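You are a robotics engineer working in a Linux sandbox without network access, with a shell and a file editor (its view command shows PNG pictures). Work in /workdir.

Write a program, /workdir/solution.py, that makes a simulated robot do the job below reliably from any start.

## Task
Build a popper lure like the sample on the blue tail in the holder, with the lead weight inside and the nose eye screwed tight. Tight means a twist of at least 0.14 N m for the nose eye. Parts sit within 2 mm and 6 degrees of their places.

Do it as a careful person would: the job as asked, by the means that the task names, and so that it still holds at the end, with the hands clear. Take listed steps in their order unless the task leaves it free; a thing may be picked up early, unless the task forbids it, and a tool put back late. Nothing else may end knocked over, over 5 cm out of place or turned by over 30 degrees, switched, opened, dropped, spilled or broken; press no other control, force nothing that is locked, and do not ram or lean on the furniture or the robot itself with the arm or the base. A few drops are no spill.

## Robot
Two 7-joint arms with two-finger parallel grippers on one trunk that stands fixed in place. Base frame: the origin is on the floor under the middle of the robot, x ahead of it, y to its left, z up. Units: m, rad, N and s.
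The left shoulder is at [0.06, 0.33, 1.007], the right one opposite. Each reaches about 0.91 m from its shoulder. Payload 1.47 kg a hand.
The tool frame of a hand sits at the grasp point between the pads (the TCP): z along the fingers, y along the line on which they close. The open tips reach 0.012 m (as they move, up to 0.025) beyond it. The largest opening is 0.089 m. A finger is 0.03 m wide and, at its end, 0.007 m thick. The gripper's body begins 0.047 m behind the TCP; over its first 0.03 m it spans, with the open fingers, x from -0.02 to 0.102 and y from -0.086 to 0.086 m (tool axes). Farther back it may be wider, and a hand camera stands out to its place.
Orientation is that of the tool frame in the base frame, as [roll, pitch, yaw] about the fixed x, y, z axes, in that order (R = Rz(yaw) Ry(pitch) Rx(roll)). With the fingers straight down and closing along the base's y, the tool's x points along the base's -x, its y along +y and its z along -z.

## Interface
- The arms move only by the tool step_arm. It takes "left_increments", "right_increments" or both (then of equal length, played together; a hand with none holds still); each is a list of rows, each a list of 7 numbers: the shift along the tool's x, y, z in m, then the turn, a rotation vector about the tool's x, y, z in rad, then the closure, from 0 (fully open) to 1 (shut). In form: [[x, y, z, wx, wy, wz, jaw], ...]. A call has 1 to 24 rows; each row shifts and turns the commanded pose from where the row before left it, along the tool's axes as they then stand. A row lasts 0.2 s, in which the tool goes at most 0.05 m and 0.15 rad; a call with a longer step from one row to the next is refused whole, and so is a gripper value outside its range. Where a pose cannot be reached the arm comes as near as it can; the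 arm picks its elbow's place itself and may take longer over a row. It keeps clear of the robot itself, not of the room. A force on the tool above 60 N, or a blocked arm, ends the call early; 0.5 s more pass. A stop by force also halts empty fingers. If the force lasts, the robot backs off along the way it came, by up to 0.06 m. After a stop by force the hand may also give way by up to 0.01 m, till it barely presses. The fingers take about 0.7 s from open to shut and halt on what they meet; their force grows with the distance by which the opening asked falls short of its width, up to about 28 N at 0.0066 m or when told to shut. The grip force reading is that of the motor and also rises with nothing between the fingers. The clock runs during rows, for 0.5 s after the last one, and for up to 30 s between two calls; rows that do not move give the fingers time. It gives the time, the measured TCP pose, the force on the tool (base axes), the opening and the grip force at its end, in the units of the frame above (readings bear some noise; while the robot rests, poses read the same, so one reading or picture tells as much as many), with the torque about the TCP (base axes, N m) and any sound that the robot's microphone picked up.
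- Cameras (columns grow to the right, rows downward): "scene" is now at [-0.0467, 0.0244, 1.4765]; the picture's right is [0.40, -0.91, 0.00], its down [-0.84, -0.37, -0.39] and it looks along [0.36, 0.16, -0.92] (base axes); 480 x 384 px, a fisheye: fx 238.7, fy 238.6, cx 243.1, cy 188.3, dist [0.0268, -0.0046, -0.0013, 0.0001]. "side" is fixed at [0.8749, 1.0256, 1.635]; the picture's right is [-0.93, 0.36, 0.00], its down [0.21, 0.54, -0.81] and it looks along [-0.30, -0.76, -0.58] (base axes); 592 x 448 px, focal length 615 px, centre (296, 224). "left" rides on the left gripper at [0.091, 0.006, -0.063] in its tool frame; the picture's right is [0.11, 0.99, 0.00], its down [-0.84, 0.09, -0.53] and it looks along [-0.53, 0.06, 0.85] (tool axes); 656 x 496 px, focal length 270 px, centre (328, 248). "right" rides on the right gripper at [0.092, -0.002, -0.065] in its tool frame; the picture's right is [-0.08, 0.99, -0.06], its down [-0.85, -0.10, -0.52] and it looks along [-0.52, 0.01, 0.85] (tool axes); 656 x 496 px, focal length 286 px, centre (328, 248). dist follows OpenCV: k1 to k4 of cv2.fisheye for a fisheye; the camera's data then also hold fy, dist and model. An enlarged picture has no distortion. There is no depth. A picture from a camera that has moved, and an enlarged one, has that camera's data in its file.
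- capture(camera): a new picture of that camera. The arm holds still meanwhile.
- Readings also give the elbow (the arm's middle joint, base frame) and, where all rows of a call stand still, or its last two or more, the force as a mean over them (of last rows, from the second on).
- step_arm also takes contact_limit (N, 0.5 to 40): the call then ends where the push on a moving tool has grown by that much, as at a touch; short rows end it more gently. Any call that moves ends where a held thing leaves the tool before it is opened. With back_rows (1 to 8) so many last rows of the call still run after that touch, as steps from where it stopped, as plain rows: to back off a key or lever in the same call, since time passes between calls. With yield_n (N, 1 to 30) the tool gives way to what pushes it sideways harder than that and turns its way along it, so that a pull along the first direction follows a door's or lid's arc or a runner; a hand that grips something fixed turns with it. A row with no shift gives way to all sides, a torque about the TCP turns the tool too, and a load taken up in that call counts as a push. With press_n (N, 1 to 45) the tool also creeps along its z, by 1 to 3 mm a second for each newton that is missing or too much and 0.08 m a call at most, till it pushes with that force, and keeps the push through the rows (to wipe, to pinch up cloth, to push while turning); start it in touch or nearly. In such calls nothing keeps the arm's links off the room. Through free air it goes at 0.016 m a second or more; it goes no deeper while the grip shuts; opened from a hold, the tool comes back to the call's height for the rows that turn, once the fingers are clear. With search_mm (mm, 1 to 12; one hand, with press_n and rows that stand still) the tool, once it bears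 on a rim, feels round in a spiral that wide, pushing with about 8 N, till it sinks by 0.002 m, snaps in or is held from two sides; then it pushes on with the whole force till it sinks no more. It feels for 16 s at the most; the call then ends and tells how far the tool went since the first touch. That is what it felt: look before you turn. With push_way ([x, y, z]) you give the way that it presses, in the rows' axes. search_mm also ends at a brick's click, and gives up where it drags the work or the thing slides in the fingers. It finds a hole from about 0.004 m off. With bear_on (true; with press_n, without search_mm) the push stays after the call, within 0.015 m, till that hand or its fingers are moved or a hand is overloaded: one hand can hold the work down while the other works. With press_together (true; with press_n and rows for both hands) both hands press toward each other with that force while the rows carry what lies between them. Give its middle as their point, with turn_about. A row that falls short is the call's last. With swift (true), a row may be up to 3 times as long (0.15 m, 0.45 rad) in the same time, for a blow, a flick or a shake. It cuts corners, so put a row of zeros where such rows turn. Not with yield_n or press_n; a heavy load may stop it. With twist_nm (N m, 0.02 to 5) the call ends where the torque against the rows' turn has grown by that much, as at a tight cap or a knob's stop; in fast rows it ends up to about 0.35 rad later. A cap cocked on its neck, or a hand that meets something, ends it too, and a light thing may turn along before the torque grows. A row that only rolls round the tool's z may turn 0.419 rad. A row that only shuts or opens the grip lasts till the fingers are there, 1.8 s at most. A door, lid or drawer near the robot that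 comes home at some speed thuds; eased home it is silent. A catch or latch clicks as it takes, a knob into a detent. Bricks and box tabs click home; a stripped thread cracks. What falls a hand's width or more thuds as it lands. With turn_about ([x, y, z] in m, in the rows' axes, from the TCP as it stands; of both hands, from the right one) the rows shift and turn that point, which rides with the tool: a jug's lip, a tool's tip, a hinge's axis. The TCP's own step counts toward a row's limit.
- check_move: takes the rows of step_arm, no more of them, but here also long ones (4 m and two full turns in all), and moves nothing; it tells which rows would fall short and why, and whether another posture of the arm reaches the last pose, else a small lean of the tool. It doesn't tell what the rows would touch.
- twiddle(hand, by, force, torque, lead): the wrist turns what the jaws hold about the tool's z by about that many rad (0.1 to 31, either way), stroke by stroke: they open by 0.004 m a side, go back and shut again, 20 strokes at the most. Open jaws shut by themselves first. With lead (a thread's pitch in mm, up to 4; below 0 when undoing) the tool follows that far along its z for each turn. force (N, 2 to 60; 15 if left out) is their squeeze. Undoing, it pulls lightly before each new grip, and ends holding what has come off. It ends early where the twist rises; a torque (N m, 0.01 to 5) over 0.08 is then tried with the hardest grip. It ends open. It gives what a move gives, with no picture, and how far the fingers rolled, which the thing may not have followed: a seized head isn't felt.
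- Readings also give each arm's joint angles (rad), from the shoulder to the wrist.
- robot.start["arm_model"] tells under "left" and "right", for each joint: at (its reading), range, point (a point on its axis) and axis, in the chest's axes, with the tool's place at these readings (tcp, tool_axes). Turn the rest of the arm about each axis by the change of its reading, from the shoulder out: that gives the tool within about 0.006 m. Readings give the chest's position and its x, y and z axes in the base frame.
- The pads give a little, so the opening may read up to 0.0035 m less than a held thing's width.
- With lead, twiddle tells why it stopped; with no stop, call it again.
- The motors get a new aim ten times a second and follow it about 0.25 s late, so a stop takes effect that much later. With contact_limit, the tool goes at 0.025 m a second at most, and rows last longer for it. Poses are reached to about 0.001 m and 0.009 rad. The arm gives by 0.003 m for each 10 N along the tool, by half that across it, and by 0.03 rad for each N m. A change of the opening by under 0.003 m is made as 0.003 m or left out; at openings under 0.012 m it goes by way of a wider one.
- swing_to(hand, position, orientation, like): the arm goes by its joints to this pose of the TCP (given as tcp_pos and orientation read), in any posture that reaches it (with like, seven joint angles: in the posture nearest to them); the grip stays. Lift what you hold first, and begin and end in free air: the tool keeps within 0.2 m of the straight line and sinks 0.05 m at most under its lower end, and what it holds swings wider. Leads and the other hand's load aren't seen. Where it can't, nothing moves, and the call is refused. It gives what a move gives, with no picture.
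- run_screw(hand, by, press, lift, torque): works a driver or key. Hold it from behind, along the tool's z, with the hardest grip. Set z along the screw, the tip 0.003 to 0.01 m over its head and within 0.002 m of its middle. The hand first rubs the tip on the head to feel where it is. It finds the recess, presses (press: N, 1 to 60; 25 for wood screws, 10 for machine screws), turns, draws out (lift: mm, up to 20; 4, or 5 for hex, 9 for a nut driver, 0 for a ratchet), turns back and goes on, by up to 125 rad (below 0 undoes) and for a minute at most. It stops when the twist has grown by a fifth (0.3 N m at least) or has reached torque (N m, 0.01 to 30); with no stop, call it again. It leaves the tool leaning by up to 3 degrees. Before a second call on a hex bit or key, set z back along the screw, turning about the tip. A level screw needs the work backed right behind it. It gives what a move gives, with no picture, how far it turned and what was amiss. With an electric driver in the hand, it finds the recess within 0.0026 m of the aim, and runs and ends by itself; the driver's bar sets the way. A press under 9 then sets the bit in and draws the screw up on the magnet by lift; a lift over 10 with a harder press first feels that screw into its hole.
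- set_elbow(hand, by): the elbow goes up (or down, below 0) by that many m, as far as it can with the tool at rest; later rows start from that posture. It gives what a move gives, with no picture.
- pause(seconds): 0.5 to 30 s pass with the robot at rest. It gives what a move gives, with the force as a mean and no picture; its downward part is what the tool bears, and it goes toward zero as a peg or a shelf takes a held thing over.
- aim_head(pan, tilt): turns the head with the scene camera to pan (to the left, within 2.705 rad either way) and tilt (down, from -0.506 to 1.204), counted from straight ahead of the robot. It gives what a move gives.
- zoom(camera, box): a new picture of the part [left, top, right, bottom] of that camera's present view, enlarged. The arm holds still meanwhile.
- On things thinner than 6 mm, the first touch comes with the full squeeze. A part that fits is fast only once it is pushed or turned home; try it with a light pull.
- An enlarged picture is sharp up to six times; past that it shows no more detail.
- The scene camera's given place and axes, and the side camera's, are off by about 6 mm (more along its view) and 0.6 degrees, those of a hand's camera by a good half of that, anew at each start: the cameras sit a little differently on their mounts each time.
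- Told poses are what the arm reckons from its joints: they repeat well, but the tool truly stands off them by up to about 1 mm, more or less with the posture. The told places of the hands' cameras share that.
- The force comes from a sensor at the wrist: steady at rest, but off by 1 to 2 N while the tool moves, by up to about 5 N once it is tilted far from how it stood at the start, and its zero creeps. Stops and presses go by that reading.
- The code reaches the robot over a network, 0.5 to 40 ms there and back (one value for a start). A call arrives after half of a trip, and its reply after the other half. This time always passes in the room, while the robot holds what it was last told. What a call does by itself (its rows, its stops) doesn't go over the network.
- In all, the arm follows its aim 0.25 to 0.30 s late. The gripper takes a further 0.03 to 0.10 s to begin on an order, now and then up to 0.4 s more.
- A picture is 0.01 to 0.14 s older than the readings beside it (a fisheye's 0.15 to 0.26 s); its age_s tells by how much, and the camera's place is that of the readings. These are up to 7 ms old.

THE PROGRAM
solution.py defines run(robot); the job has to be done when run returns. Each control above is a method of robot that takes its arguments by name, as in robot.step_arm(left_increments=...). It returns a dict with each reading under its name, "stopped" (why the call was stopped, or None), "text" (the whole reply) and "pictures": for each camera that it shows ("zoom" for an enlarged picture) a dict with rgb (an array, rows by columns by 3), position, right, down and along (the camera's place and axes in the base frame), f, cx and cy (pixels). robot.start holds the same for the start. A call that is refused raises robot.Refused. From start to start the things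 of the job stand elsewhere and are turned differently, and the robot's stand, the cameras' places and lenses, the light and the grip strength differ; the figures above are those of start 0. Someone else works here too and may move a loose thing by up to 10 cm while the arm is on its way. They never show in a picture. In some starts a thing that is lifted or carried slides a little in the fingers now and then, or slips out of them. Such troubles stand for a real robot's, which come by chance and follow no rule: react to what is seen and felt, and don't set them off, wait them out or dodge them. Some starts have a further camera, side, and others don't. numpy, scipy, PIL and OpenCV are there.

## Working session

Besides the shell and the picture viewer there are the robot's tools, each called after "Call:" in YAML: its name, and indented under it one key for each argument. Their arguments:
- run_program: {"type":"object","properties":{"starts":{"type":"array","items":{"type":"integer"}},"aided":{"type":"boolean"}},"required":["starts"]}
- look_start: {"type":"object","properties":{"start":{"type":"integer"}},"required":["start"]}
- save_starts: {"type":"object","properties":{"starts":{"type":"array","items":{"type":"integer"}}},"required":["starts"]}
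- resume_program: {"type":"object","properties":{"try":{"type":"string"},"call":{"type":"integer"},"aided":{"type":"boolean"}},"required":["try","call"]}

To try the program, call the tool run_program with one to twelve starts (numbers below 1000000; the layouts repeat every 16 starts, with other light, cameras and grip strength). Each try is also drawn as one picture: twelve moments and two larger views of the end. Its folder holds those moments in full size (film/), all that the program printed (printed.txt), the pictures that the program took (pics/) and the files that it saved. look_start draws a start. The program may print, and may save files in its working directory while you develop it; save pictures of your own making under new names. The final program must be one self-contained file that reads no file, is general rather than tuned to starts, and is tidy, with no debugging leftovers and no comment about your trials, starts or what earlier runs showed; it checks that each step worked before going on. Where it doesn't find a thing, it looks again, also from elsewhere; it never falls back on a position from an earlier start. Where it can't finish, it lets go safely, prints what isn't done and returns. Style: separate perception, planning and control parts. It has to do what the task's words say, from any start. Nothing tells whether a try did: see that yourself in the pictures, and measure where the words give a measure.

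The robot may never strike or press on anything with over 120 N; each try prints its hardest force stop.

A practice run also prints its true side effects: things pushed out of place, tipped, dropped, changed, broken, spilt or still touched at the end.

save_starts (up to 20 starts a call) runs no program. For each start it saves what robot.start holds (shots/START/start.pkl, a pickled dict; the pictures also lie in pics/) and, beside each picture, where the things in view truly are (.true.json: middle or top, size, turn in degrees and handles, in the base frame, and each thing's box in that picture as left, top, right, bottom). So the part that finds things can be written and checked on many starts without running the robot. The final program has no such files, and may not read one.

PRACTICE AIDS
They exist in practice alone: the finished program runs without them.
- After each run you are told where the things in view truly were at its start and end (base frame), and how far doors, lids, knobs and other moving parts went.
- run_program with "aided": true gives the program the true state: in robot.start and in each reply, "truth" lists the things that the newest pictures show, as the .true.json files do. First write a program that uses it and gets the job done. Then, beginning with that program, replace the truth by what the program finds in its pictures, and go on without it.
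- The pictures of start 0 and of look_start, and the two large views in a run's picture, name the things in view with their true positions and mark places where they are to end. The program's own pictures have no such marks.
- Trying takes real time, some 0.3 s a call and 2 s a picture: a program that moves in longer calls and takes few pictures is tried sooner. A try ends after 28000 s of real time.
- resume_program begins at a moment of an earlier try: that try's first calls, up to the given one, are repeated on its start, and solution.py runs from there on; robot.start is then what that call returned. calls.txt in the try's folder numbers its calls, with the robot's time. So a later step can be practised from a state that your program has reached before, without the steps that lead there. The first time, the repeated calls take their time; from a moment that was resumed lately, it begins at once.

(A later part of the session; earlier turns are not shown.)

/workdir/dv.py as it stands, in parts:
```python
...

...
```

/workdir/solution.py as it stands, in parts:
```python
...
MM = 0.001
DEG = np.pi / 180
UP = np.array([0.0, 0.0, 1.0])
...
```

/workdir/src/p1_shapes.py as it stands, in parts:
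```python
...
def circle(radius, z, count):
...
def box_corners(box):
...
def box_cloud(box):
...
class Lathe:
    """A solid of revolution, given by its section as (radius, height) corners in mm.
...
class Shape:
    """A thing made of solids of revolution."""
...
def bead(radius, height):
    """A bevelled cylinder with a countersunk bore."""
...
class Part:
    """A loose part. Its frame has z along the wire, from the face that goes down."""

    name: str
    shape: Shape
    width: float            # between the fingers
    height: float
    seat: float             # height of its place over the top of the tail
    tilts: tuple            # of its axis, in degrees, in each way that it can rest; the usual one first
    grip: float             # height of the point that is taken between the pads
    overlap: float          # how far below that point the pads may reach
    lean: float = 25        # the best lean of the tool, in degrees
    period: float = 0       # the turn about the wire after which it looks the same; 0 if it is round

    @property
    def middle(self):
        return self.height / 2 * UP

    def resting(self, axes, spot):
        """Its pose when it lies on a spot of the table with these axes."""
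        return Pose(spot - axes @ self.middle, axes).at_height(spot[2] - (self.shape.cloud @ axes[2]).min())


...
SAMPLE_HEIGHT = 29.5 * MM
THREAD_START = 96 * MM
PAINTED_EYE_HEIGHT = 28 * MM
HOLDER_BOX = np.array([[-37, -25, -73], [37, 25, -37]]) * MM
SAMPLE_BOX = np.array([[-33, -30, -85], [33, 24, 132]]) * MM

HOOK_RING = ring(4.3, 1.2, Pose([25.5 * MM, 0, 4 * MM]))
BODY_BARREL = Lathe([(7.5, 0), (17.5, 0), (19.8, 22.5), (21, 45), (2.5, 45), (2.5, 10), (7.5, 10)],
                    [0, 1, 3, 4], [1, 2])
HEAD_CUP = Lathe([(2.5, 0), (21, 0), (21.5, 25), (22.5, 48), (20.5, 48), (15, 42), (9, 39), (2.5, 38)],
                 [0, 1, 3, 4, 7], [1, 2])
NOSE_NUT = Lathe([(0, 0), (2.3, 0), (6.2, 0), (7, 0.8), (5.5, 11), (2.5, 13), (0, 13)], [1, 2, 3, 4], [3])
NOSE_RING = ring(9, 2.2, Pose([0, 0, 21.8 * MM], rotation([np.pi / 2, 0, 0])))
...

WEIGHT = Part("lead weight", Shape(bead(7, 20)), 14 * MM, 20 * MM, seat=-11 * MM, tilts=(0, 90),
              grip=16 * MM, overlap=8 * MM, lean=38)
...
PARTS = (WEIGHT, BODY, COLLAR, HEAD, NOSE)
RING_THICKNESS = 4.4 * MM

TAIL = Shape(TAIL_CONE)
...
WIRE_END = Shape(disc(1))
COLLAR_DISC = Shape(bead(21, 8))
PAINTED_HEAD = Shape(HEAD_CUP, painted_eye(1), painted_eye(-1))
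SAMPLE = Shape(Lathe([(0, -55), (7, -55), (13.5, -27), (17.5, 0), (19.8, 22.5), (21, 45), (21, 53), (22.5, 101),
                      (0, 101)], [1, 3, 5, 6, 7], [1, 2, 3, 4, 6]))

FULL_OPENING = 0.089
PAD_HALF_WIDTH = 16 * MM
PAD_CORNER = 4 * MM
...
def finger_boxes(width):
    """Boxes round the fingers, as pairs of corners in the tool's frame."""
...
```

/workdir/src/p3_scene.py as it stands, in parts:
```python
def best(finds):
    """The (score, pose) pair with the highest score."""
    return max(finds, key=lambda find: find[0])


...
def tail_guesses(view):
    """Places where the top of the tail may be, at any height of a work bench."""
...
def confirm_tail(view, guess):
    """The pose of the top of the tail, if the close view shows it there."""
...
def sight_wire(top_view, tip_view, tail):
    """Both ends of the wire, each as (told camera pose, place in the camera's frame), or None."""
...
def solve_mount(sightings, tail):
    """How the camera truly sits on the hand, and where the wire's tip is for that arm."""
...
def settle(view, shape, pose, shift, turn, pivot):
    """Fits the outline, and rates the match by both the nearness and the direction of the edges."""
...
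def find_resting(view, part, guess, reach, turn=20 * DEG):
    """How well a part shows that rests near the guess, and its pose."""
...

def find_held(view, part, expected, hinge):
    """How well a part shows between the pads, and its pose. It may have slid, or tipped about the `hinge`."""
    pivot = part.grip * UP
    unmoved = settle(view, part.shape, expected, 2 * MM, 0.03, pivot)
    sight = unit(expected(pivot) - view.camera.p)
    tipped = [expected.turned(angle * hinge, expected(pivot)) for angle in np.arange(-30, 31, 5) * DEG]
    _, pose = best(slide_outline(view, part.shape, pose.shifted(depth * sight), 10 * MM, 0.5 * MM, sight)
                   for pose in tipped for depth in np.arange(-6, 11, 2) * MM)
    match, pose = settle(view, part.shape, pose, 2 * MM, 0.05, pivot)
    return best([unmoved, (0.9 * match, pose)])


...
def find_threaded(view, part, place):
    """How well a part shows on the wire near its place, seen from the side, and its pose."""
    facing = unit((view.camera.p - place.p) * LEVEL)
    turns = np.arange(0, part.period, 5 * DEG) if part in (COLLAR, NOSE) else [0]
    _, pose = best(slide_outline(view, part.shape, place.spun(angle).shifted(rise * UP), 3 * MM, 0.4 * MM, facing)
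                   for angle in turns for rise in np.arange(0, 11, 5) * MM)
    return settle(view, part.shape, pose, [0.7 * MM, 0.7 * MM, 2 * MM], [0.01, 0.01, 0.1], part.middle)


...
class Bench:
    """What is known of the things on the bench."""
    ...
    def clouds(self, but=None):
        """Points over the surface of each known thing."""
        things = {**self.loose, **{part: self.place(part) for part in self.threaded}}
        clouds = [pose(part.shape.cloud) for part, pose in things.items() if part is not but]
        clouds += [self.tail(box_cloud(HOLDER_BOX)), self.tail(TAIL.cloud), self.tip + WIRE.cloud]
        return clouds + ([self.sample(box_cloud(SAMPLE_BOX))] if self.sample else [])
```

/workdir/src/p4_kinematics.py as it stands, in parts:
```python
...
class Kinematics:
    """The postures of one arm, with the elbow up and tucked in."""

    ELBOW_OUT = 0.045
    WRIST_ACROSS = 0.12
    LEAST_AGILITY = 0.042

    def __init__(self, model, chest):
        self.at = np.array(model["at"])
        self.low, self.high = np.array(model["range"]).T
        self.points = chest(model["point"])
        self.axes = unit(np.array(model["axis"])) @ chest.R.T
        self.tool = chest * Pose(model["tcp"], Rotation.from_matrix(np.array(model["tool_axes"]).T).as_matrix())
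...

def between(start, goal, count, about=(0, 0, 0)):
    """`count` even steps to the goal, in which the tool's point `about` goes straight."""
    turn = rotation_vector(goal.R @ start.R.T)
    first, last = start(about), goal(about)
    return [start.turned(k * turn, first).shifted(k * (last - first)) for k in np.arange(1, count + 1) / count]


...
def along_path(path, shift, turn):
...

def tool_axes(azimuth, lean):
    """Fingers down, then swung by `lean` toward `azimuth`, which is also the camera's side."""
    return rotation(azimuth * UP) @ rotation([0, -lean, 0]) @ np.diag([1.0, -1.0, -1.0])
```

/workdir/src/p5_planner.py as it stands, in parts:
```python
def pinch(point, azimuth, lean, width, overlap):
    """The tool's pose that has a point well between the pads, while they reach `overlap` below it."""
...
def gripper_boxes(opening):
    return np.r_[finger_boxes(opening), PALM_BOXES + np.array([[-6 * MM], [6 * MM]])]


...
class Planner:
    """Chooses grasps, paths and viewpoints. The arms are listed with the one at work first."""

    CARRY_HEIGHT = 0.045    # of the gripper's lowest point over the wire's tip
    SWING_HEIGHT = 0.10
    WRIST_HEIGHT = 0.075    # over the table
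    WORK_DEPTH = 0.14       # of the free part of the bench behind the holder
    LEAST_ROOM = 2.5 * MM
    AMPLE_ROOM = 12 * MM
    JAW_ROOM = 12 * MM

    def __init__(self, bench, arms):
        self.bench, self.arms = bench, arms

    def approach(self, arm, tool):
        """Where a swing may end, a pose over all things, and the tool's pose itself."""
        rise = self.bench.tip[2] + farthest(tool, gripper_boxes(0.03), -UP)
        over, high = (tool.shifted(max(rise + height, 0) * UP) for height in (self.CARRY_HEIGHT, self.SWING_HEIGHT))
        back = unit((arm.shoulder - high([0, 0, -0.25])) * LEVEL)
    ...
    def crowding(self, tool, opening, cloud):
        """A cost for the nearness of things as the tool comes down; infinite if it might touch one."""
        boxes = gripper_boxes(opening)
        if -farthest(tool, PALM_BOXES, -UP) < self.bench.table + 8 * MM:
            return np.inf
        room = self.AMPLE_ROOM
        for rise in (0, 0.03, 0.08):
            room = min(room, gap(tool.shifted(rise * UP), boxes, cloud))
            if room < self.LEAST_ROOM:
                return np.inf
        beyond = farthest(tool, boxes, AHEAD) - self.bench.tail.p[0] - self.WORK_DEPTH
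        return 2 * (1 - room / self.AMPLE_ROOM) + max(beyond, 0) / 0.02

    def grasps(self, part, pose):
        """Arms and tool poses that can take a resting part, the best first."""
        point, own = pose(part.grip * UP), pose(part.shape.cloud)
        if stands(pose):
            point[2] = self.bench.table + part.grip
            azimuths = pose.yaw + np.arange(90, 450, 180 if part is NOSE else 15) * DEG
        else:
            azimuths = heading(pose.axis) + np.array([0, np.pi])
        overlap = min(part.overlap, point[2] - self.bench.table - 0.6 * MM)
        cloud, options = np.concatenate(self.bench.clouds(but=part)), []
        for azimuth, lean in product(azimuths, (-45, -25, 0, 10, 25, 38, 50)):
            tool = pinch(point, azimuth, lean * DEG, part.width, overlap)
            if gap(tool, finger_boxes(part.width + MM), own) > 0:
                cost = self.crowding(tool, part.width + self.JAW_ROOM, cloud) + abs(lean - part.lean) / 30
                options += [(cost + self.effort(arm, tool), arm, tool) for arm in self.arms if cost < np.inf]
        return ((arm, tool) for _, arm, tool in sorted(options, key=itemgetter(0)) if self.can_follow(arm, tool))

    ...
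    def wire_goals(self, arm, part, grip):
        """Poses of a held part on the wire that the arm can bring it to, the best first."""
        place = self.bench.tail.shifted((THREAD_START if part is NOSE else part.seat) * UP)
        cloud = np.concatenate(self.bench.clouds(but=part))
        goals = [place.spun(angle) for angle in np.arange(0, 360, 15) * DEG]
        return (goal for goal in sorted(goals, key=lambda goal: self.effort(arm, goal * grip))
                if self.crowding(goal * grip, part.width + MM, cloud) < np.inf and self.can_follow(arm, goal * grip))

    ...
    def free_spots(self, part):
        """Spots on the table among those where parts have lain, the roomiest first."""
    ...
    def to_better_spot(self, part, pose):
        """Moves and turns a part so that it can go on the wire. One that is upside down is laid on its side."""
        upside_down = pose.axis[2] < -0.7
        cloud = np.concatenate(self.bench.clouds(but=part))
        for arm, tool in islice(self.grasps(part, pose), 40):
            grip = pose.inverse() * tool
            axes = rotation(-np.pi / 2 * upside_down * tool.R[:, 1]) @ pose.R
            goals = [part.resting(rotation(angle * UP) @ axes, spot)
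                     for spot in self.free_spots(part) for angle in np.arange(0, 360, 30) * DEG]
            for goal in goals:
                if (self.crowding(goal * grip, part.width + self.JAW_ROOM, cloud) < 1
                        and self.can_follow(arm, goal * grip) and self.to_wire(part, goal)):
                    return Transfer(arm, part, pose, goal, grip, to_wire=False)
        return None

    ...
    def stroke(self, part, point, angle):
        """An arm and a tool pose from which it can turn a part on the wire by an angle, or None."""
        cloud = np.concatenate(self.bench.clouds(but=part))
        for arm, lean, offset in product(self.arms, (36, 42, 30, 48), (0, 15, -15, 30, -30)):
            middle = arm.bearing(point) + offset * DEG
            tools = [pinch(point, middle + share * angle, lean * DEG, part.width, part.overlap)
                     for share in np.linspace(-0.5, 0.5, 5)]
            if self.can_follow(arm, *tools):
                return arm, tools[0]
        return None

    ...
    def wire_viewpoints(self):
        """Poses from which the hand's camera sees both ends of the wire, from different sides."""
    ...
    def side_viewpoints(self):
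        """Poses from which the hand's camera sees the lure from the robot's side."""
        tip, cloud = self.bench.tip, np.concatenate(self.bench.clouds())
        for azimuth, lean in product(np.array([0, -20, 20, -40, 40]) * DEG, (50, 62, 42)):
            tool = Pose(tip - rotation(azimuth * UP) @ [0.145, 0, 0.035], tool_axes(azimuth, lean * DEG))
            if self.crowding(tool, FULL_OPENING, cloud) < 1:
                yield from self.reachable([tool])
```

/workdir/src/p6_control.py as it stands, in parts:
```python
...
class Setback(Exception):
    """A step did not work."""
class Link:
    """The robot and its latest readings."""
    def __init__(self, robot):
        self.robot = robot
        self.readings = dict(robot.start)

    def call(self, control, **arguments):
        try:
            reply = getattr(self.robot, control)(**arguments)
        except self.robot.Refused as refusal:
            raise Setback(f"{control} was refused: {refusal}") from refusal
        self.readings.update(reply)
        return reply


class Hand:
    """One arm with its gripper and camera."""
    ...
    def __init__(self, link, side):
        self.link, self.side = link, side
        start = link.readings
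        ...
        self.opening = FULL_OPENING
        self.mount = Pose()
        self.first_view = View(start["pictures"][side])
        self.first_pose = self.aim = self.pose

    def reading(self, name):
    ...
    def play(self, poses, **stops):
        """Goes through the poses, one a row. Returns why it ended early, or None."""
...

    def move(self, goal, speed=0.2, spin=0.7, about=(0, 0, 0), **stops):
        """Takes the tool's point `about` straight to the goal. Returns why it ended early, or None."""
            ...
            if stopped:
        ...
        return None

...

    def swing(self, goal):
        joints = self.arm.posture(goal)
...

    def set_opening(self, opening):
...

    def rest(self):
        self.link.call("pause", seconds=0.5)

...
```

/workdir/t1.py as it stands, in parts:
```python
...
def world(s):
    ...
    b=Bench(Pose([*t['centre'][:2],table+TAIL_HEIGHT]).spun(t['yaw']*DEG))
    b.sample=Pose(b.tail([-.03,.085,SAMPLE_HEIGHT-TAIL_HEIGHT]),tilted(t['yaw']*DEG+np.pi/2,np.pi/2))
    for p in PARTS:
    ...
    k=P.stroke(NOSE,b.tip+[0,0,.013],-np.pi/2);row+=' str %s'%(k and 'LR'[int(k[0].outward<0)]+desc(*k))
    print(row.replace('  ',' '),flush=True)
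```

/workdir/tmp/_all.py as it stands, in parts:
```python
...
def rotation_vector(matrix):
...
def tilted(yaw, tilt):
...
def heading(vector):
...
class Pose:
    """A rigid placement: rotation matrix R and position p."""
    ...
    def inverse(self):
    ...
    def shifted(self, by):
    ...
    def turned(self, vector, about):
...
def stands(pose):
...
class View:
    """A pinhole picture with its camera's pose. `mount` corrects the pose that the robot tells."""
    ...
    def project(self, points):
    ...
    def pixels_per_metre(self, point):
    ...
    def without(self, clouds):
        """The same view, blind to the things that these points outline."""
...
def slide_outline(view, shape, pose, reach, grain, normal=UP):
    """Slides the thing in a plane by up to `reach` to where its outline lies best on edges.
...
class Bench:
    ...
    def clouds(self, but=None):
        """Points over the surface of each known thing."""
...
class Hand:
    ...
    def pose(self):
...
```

```bash
cd /workdir && python3 - <<'E'
s=open('src/p1_shapes.py').read()
s=s.replace('''SAMPLE_BOX = np.array([[-33, -30, -85], [33, 24, 132]]) * MM''','''SAMPLE_BOARD = np.array([[-41, -30, -80], [25, -24, 137]]) * MM''')
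s=s.replace('''THREAD_START = 96 * MM\n''','')
s=s.replace('''    seat: float             # height of its place over the top of the tail
''','''    seat: float             # height of its place over the top of the tail
    let_go: float           # height at which it is let go on the wire
''')
i=s.index('WEIGHT = Part');j=s.index('PARTS = ')
s=s[:i]+'''WEIGHT = Part("lead weight", Shape(bead(7, 20)), 14 * MM, 20 * MM, seat=-11 * MM, let_go=-3 * MM,
              tilts=(0, 90), grip=16 * MM, overlap=8 * MM, lean=38)
BODY = Part("white body", Shape(BODY_BARREL), 42 * MM, 45 * MM, seat=0, let_go=2 * MM,
            tilts=(0, 87, 180), grip=45 * MM, overlap=15 * MM)
COLLAR = Part("hook collar", Shape(bead(21, 8), HOOK_RING), 42 * MM, 8 * MM, seat=45 * MM, let_go=49 * MM,
              tilts=(0,), grip=4.5 * MM, overlap=4.5 * MM, lean=15, period=2 * np.pi)
HEAD = Part("red head", Shape(HEAD_CUP), 45 * MM, 48 * MM, seat=53 * MM, let_go=55 * MM,
            tilts=(0, 88, 180), grip=48 * MM, overlap=17 * MM, period=np.pi)
NOSE = Part("nose eye", Shape(NOSE_NUT, NOSE_RING), 22.4 * MM, 33 * MM, seat=91.5 * MM, let_go=95.5 * MM,
            tilts=(100, 0), grip=21.8 * MM, overlap=8 * MM, lean=0, period=np.pi)
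'''+s[j:]
s=s.replace('''[1, 3, 5, 6, 7], [1, 2, 3, 4, 6]))
''','''[1, 3, 5, 6, 7], [1, 2, 3, 4, 6]))
SAMPLE_CLOUD = np.concatenate([SAMPLE.cloud, box_cloud(SAMPLE_BOARD), NOSE.shape.cloud - 0.088 * UP,
                               *[part.shape.cloud + part.seat * UP for part in (COLLAR, NOSE)]])
''')
open('src/p1_shapes.py','w').write(s)
E
sed -i 's/self.sample(box_cloud(SAMPLE_BOX))/self.sample(SAMPLE_CLOUD)/' src/p3_scene.py
sed -i 's/np.array(\[\[-6 \* MM\], \[6 \* MM\]\])/np.array([[-4 * MM], [4 * MM]])/' src/p5_planner.py
sed -i 's/\[-.03,.085,/[-.03,.09,/' t1.py
OMP_NUM_THREADS=1 timeout 300 python3 t2.py
```

```text
 0 cal8 tab4 | NONE 114 5s | L  3/25>  4/25 r22 1s | NONE 50 3s | L -3/25>  4/25 r38 1s | NONE 2 0s side 23/50 str L 45/36Traceback (most recent call last):
  File "/workdir/t2.py", line 6, in <module>
    t=P.to_wire(p,b.loose[p])
  File "/workdir/tmp/_all.py", line 865, in to_wire
    for goal in self.wire_goals(arm, part, grip):
                ~~~~~~~~~~~~~~~^^^^^^^^^^^^^^^^^
  File "/workdir/tmp/_all.py", line 855, in wire_goals
    place = self.bench.tail.shifted((THREAD_START if part is NOSE else part.seat) * UP)
                                     ^^^^^^^^^^^^
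NameError: name 'THREAD_START' is not defined
```

```bash
cd /workdir && sed -i 's/(THREAD_START if part is NOSE else part.seat)/part.let_go/' src/p5_planner.py; OMP_NUM_THREADS=1 timeout 300 python3 t2.py
```

```text
 0 cal8 tab4 | L 21/38>  4/38 r55 1s | L  3/25>  4/25 r22 1s | L -6/10>  4/10 r43 0s | L -3/25>  4/25 r38 1s | NONE 2 0s side 23/50 str L 45/36
 1 cal8 tab4 | L -3/38> -4/38 r 6 1s | L  2/25> -4/25 r44 1s | L 40/25> -4/25 r14 0s | L  3/25> -4/25 r43 1s | R -35/0>  0/100 r69 0s side -37/50 str R 45/36
 2 cal8 tab3 | L  4/38>  1/38 r26 1s | R -1/25>  5/25 r29 1s | L  0/25>  1/25 r23 1s | R -7/25>  5/25 r51 1s | R-156/0>  5/100 r34 0s side -32/50 str R 45/36
 3 cal8 tab4 | L 27/38> -4/38 r42 1s | L  0/25> -4/25 r14 1s | L -14/10> -4/10 r 4 0s | L -6/25> -4/25 r97 1s | R -76/0> -2/100 r72 0s side -42/50 str R 45/36
 4 cal8 tab3 | L -27/38>  2/38 r55 1s | R 90/38> -13/38 r 9 0s | R  4/25>  1/25 r10 1s | R 19/25>  1/25 r58 1s | L 126/0>  2/100 r83 0s side 43/50 str L 45/36
 5 cal8 tab4 | L 29/38> 16/38 r21 1s | L -22/25>  1/25 r22 1s | L -10/10>  0/10 r15 1s | L 20/25>  1/25 r61 1s | NONE 9 0s side 31/50 str L 45/36
 6 cal8 tab4 | L 28/38>  0/38 r14 1s | L  2/25>  0/25 r22 1s | L -20/10>  0/10 r39 1s | L -4/25>  0/25 r45 1s | NONE 6 1s side 32/50 str L 45/36
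 7 cal8 tab4 | L 31/38> -5/38 r16 1s | L -4/25> -5/25 r28 1s | L 25/10> -5/10 r21 0s | L -4/25> -5/25 r53 1s | L 144/0> -5/100 r32 0s side 29/50 str L 45/36
 8 cal8 tab4 | L 25/38> -6/38 r51 1s | L 74/38> -6/38 r10 1s | L -3/10> -6/10 r33 1s | L -6/25> -6/25 r24 1s | NONE 4 0s side 27/50 str L 45/36
 9 cal8 tab4 | L -3/38>  5/38 r 3 2s | L -6/25>  5/25 r45 1s | L 42/25>  5/25 r 6 0s | L -6/25>  5/25 r36 1s | L 19/0>  5/100 r82 0s side 20/50 str L 60/36
10 cal8 tab4 | R  3/38> -7/38 r54 1s | L -21/38>  0/38 r88 2s | L  3/38>  0/38 r56 1s | L  2/38>  0/38 r65 2s | NONE 1 0s side 40/50 str R 45/36
11 cal8 tab4 | L  5/38>  5/38 r17 1s | L  5/25>  5/25 r14 1s | L -2/25>  5/25 r47 1s | L  5/25>  5/25 r56 1s | NONE 0 0s side 29/50 str L 45/36
12 cal8 tab4 | R 45/38>  1/38 r11 1s | L -56/25> -1/25 r19 1s | L -3/10> -1/10 r61 1s | L  2/25> -1/25 r29 1s | NONE 4 0s side 32/50 str L 45/36
13 cal8 tab4 | R 26/38>  2/38 r11 1s | R -1/25>  2/25 r20 1s | L 34/25> -5/25 r20 1s | L  4/25> -5/25 r44 1s | NONE 4 0s side 30/50 str L 45/36
14 cal8 tab4 | NONE 4 1s | L  5/25> -7/25 r34 1s | L 40/10> -7/10 r15 1s | L  0/25> -7/25 r24 1s | L -28/0> -7/100 r61 0s side 32/50 str L 45/36
15 cal8 tab4 | L -28/38> -4/38 r43 1s | L -75/50> -19/50 r12 0s | R 34/38>  1/38 r13 0s | L -4/25> -4/25 r29 1s | NONE 4 0s side 26/50 str L 45/36
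```

```bash
cd /workdir && python3 - <<'E'
s=open('src/p5_planner.py').read()
s=s.replace('''        if stands(pose):
            point[2] = self.bench.table + part.grip
            azimuths = pose.yaw + np.arange(90, 450, 180 if part is NOSE else 15) * DEG
        else:
            azimuths = heading(pose.axis) + np.array([0, np.pi])
''','''        square, skews = heading(pose.axis), (0, -15, 15, -30, 30) if part is NOSE else (0,)
        if stands(pose):
            point[2] = self.bench.table + part.grip
            square, skews = pose.yaw + np.pi / 2, (0,) if part is NOSE else range(0, 180, 15)
''')
s=s.replace('''        for azimuth, lean in product(azimuths, (-45, -25, 0, 10, 25, 38, 50)):
            tool = pinch(point, azimuth, lean * DEG, part.width, overlap)
''','''        for side, skew, lean in product((0, 180), skews, (-45, -25, 0, 10, 25, 38, 50)):
            tool = pinch(point, square + (side + skew) * DEG, lean * DEG, part.width, overlap)
''')
s=s.replace('''cloud) + abs(lean - part.lean) / 30
''','''cloud)
                cost += (abs(lean - part.lean) + 2 * abs(skew) * (part is NOSE)) / 30
''')
s=s.replace('''        cloud = np.concatenate(self.bench.clouds(but=part))
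        for arm, tool in islice(self.grasps(part, pose), 40):''','''        cloud, spots = np.concatenate(self.bench.clouds(but=part)), self.free_spots(part)
        for arm, tool in islice(self.grasps(part, pose), 40):''').replace("for spot in self.free_spots(part) for","for spot in spots for")
s=s.replace('''        cloud = np.concatenate(self.bench.clouds(but=part))
        for arm, lean, offset''','''        for arm, lean, offset''')
open('src/p5_planner.py','w').write(s)
E
sed -i 's/WRIST_ACROSS = 0.12/WRIST_ACROSS = 0.15/' src/p4_kinematics.py
sed -i "s/print(row.replace('  ',' '),flush=True)/print(row.replace('  ',' ').replace('\/ ','\/'),flush=True)/" t1.py
OMP_NUM_THREADS=1 timeout 400 python3 t1.py
```

```text
 0 cal8 tab4 | L 21/38>  4/38 r55 1s | L  3/25>  4/25 r22 1s | L -6/10>  4/10 r43 1s | L -3/25>  4/25 r38 1s | RELAYL -20/50> -37/50 r13 | L -36/0>  4/100 r54 1s side 23/50 str L 45/36
 1 cal8 tab4 | L -3/38> -4/38 r 6 1s | L  2/25> -4/25 r44 1s | L 40/25> -4/25 r14 0s | L  3/25> -4/25 r43 1s | R -35/0>  0/100 r69 0s side -37/50 str R 45/36
 2 cal8 tab3 | L  4/38>  1/38 r26 1s | R -1/25>  5/25 r29 1s | L  0/25>  1/25 r23 1s | R -7/25>  5/25 r51 1s | R-156/0>  5/100 r34 0s side -32/50 str R 45/36
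 3 cal8 tab4 | L 27/38> -4/38 r42 1s | L  0/25> -4/25 r14 1s | L -14/10> -4/10 r 4 0s | L -6/25> -4/25 r97 1s | R -76/0> -2/100 r72 0s side -42/50 str R 45/36
 4 cal8 tab3 | L -27/38>  2/38 r55 1s | R 90/38> -13/38 r 9 0s | R  4/25>  1/25 r10 0s | R 19/25>  1/25 r58 1s | L 126/0>  2/100 r83 0s side 43/50 str L 45/36
 5 cal8 tab4 | L 29/38> 16/38 r21 1s | L -22/25>  1/25 r22 1s | L -10/10>  0/10 r15 1s | L 20/25>  1/25 r61 1s | RELAYL 18/25> 28/25 r15 | L 28/0> -30/100 r43 1s side 31/50 str L 45/36
 6 cal8 tab4 | L 28/38>  0/38 r14 1s | L  2/25>  0/25 r22 1s | L -20/10>  0/10 r39 1s | L -4/25>  0/25 r45 1s | RELAYL -32/38> -48/38 r20 | L 131/0> 14/100 r102 2s side 32/50 str L 45/36
 7 cal8 tab4 | L 31/38> -5/38 r16 1s | L -4/25> -5/25 r28 1s | L 25/10> -5/10 r21 0s | L -4/25> -5/25 r53 1s | L 144/0> -5/100 r32 0s side 29/50 str L 45/36
 8 cal8 tab4 | L 25/38> -6/38 r51 1s | L 74/38> -6/38 r10 1s | L -3/10> -6/10 r33 1s | L -6/25> -6/25 r24 1s | RELAYR -1/25>  6/25 r10 | L-112/0> -6/100 r25 2s side 27/50 str L 45/36
 9 cal8 tab4 | L -3/38>  5/38 r 3 2s | L -6/25>  5/25 r45 1s | L 42/25>  5/25 r 6 0s | L -6/25>  5/25 r36 1s | L 19/0>  5/100 r82 0s side 20/50 str L 60/36
10 cal8 tab4 | R  3/38> -7/38 r54 1s | L -21/38>  0/38 r88 2s | L  3/38>  0/38 r56 2s | L  2/38>  0/38 r65 2s | RELAYR 44/50> 51/50 r 4 | L 108/0>  0/100 r179 1s side 40/50 str L 45/42
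11 cal8 tab4 | L  5/38>  5/38 r17 1s | L  5/25>  5/25 r14 1s | L -2/25>  5/25 r47 1s | L  5/25>  5/25 r56 1s | RELAYL-165/-25>-152/-25 r17 | R -49/0> -3/100 r38 1s side -36/50 str R 45/36
12 cal8 tab4 | R 45/38>  1/38 r11 1s | L -56/25> -1/25 r19 1s | L -3/10> -1/10 r61 1s | L  2/25> -1/25 r29 1s | RELAYR 86/25> 11/25 r 5 | L-108/0> -1/100 r54 2s side 32/50 str L 45/36
13 cal8 tab4 | R 26/38>  2/38 r11 1s | R -1/25>  2/25 r20 1s | L 34/25> -5/25 r20 1s | L  4/25> -5/25 r44 1s | RELAYR 68/25> -10/25 r29 | L-132/0> -5/100 r35 2s side 30/50 str L 45/36
14 cal8 tab4 | RELAYL-121/0>-128/0 r 6 | L -24/38> -7/38 r31 3s | L  5/25> -7/25 r34 1s | L 40/10> -7/10 r15 1s | L  0/25> -7/25 r24 1s | L -28/0> -7/100 r61 0s side 32/50 str L 45/36
15 cal8 tab4 | L -28/38> -4/38 r43 1s | L -75/50> -19/50 r12 0s | R 34/38>  1/38 r13 0s | L -4/25> -4/25 r29 1s | RELAYL 83/-25> 80/-25 r 5 | L 79/0> -4/100 r49 2s side 26/50 str L 45/36
```

```bash
cd /workdir && python3 - <<'E'
s=open('src/p5_planner.py').read()
s=s.replace("return 2 * (1 - room / self.AMPLE_ROOM)","return 4 * (1 - room / self.AMPLE_ROOM)")
s=s.replace("for azimuth, lean in product(np.array([0, -20, 20, -40, 40]) * DEG, (50, 62, 42)):","for lean, azimuth in product((50, 62, 42), np.array([0, -20, 20, -40, 40]) * DEG):")
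s=s.replace("    JAW_ROOM = 12 * MM\n","").replace("part.width + self.JAW_ROOM","part.opening")
open('src/p5_planner.py','w').write(s)

s=open('src/p1_shapes.py').read()
s=s.replace('''    def resting(self''','''    @property
    def opening(self):
        return self.width + 12 * MM

    def resting(self''')
s=s.replace('''COLLAR_DISC = ''','''WEIGHT_TOP = Shape(Lathe([(2.5, 11), (7, 11), (7, 19), (6, 20), (4, 20), (2.5, 18.5)], [2, 3, 4], [1]))
NOSE_TOP = Shape(NOSE_RING)
COLLAR_DISC = ''')
s=s.replace("RING_THICKNESS = 4.4 * MM\n","").replace("PAINTED_EYE_HEIGHT = 28 * MM\n","PAINTED_EYE_HEIGHT = 28 * MM\nRING_THICKNESS = 4.4 * MM\nTHREAD_PITCH = 0.7 * MM\n")
open('src/p1_shapes.py','w').write(s)

s=open('src/p3_scene.py').read()
s=s.replace('''def find_held(''','''def identify(view, part, spot):
    """How well a part shows near a spot of the table, whichever way it rests, and its pose."""
    finds = [find_resting(view, part, part.resting(tilted(0, tilt * DEG), spot), 14 * MM, 2 * np.pi)
             for tilt in part.tilts]
    return best(finds[:1] + [(0.9 * match, pose) for match, pose in finds[1:]])


def find_held(''')
s=s.replace('''    turns = np.arange(0, part.period, 5 * DEG) if part in (COLLAR, NOSE) else [0]
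    _, pose = best(slide_outline(view, part.shape, place''','''    shape = {WEIGHT: WEIGHT_TOP, NOSE: NOSE_TOP}.get(part, part.shape)
    turns = np.arange(0, part.period, 5 * DEG) if part in (COLLAR, NOSE) else [0]
    _, pose = best(slide_outline(view, shape, place''')
s=s.replace("return settle(view, part.shape, pose, [0.7 * MM","return settle(view, shape, pose, [0.7 * MM")
s=s.replace('''def best(finds):''','''SURE_MATCH, GOOD_MATCH, FAIR_MATCH = 0.65, 0.46, 0.35


def best(finds):''')
open('src/p3_scene.py','w').write(s)

s=open('src/p6_control.py').read()
i=s.index('    def move(self');j=s.index('    def swing(')
s=s[:i]+'''    def move(self, *goals, speed=0.2, spin=0.7, about=(0, 0, 0), **stops):
        """Takes the tool's point `about` straight from goal to goal. Returns why it ended early, or None."""
        poses = along_path([self.aim, *goals], speed * self.ROW_TIME, spin * self.ROW_TIME, about)
        for first in range(0, len(poses), self.MOST_ROWS):
            stopped = self.play(poses[first:first + self.MOST_ROWS], **stops)
            if stopped:
                return stopped
        return None

    def go(self, *goals, **manner):
        """Moves where nothing should be in the way."""
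        stopped = self.move(*goals, **manner)
        if stopped or np.linalg.norm(self.pose.p - goals[-1].p) > 5 * MM:
            raise Setback(f"the {self.side} hand did not get to its place ({stopped})")

    def lower(self, goal, force, speed=0.025):
        """Moves down till the goal or a touch. Returns by how much it fell short."""
        stopped = self.move(goal, speed=speed, contact_limit=force)
        return self.pose.p[2] - goal.p[2] if stopped else 0.0

'''+s[j:]
i=s.index('    def rest(self')
s=s[:i]+'''    def holds(self, part):
        return 0.8 * part.width < self.width < part.width + 3 * MM

    def twist(self, axis):
        """The torque on the tool about the vertical through a point."""
        return (self.reading("ft_torque") + np.cross(self.pose.p - axis, self.reading("contact_force")))[2]

    def steady(self):
        if self.link.last_control in ("step_arm", "swing_to"):
            self.link.call("pause", seconds=0.5)

    def as_view(self, picture):
        return View(picture, self.mount).without(self.pose(box_corners(box)) for box in finger_boxes(self.width))

    def look(self):
        self.steady()
        return self.as_view(self.link.call("capture", camera=self.side)["pictures"][self.side])

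    def look_at(self, point, size):
        """An enlarged picture that shows `size` metres round the point."""
        self.steady()
        lens, point = self.first_view, (self.first_pose * self.pose.inverse())(point)
        point = (lens.told * (lens.told * self.mount).inverse())(point)
        half = np.clip(size * lens.pixels_per_metre(point) / lens.size[1], 1 / 6, 1) * lens.size / 2
        middle = np.clip(lens.project(point), half, lens.size - half)
        box = np.r_[middle - half, middle + half].astype(int).tolist()
        return self.as_view(self.link.call("zoom", camera=self.side, box=box)["pictures"]["zoom"])


'''
s=s.replace("        self.readings = dict(robot.start)\n","        self.readings = dict(robot.start)\n        self.last_control = None\n")
s=s.replace("        self.readings.update(reply)\n","        self.readings.update(reply)\n        self.last_control = control\n")
s=s.replace("        self.mount = Pose()\n","        self.mount = Pose()\n        self.wire_tip = None    # as this arm reckons it\n")
open('src/p6_control.py','w').write(s)

s=open('src/p4_kinematics.py').read()
i=s.index('def between(');j=s.index('def tool_axes')
s=s[:i]+'''def along_path(path, shift, turn, about=(0, 0, 0)):
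    """Steps no longer than `shift` and `turn`, in which the tool's point `about` goes straight from pose to pose."""
    steps = []
    for start, goal in zip(path, path[1:]):
        swing, run = rotation_vector(goal.R @ start.R.T), goal(about) - start(about)
        count = np.ceil(max(np.linalg.norm(goal.p - start.p) / shift, np.linalg.norm(swing) / turn) - 1e-3)
        steps += [start.turned(k / count * swing, start(about)).shifted(k / count * run) for k in np.arange(count) + 1]
    return steps


'''+s[j:]
open('src/p4_kinematics.py','w').write(s)
E
cat > src/p7_job.py <<'E'
class Job:
    """The steps of the job. One hand works at a time while the other rests."""

    ATTEMPTS = 6
    HOVER = 55 * MM
    NUDGES = np.array([[0, 0, 0], [0, 0, 0], *circle(1.5, 0, 6)]) * MM
    STROKE = 90 * DEG
    MOST_STROKES = 50
    DRAG = 1.5 * DEG        # by which screwing turns the parts under the nose eye
    TIGHT = 0.19            # N m; what is asked, and a margin for the sensor

    def __init__(self, robot):
        link = Link(robot)
        self.hands = [Hand(link, side) for side in ("left", "right")]
        self.bench = None
        self.load = None
        self.to_do = list(PARTS)

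    @property
    def hand(self):
        return self.hands[0]

    @property
    def planner(self):
        return Planner(self.bench, [hand.arm for hand in self.hands])

    def build(self):
        for hand in reversed(self.hands):
            hand.swing(rest_pose(hand.arm))
        self.bench = Bench(self.find_tail())
        self.use(min((hand.arm for hand in self.hands), key=lambda arm: np.linalg.norm(arm.shoulder - self.bench.tip)))
        while self.to_do:
            self.mount(self.to_do[0])
            self.to_do.pop(0)

    def mount(self, part):
        for _ in range(self.ATTEMPTS):
            try:
                if part not in self.bench.threaded:
                    self.fetch(part)
                return self.screw_on() if part is NOSE else self.align(part)
            except Setback as setback:
                print(f"Setback with the {part.name}: {setback}.")
                self.let_go()
                self.bench.loose.clear()
        raise Setback(f"the {part.name} could not be mounted")

    def withdraw(self):
        if self.bench:
            self.let_go()
        self.hand.swing(rest_pose(self.hand.arm))

    # Getting about

    def use(self, arm):
        """Puts an arm to work."""
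        if arm is not self.hand.arm:
            self.withdraw()
            self.hands.reverse()
        if self.hand.wire_tip is None:
            self.calibrate()
        self.bench.tail = self.bench.tail.shifted(self.hand.wire_tip - self.bench.tip)

    def rise(self):
        high, over, _ = self.planner.approach(self.hand.arm, self.hand.aim)
        self.hand.go(over, high)

    def travel(self, tool, opening):
        """Goes up, across and down to a pose."""
        self.rise()
        high, over, _ = self.planner.approach(self.hand.arm, tool)
        self.hand.swing(high)
        self.hand.opening = opening
        self.hand.go(over, tool)

    def let_go(self):
        """Puts back what the hand carries, and takes the hand up clear of all things."""
        if self.load and self.hand.holds(self.load.part):
            self.put_down(self.load.source)
        self.load = None
        if self.hand.opening == 0:
            self.hand.set_opening(max(self.hand.width + 12 * MM, NOSE.opening))
        self.rise()

    # Looking

    def find_tail(self):
        for tool in first_viewpoints(self.hand.arm):
            self.hand.swing(tool)
            for guess in tail_guesses(self.hand.look()):
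                tail = confirm_tail(self.hand.look_at(guess.p, 0.1), guess)
                if tail:
                    return tail
        raise Setback("the blue tail was not found")

    def calibrate(self):
        """Looks at the wire from several sides, to learn the camera's mount and the holder's pose."""
        hand, bench, sightings, views = self.hand, self.bench, [], []
        for tool in self.planner.wire_viewpoints():
            self.travel(tool, FULL_OPENING)
            top_view = hand.look_at(bench.tail.p, 0.085)
            sighting = sight_wire(top_view, hand.look_at(bench.tip, 0.05), bench.tail)
            if sighting:
                sightings.append(sighting)
                views.append(top_view)
            if len(sightings) == 5:
                break
        if len(sightings) < 3:
            raise Setback("the wire was not seen well enough")
        hand.mount, hand.wire_tip = solve_mount(sightings, bench.tail)
E
```

```text
(no output)
```

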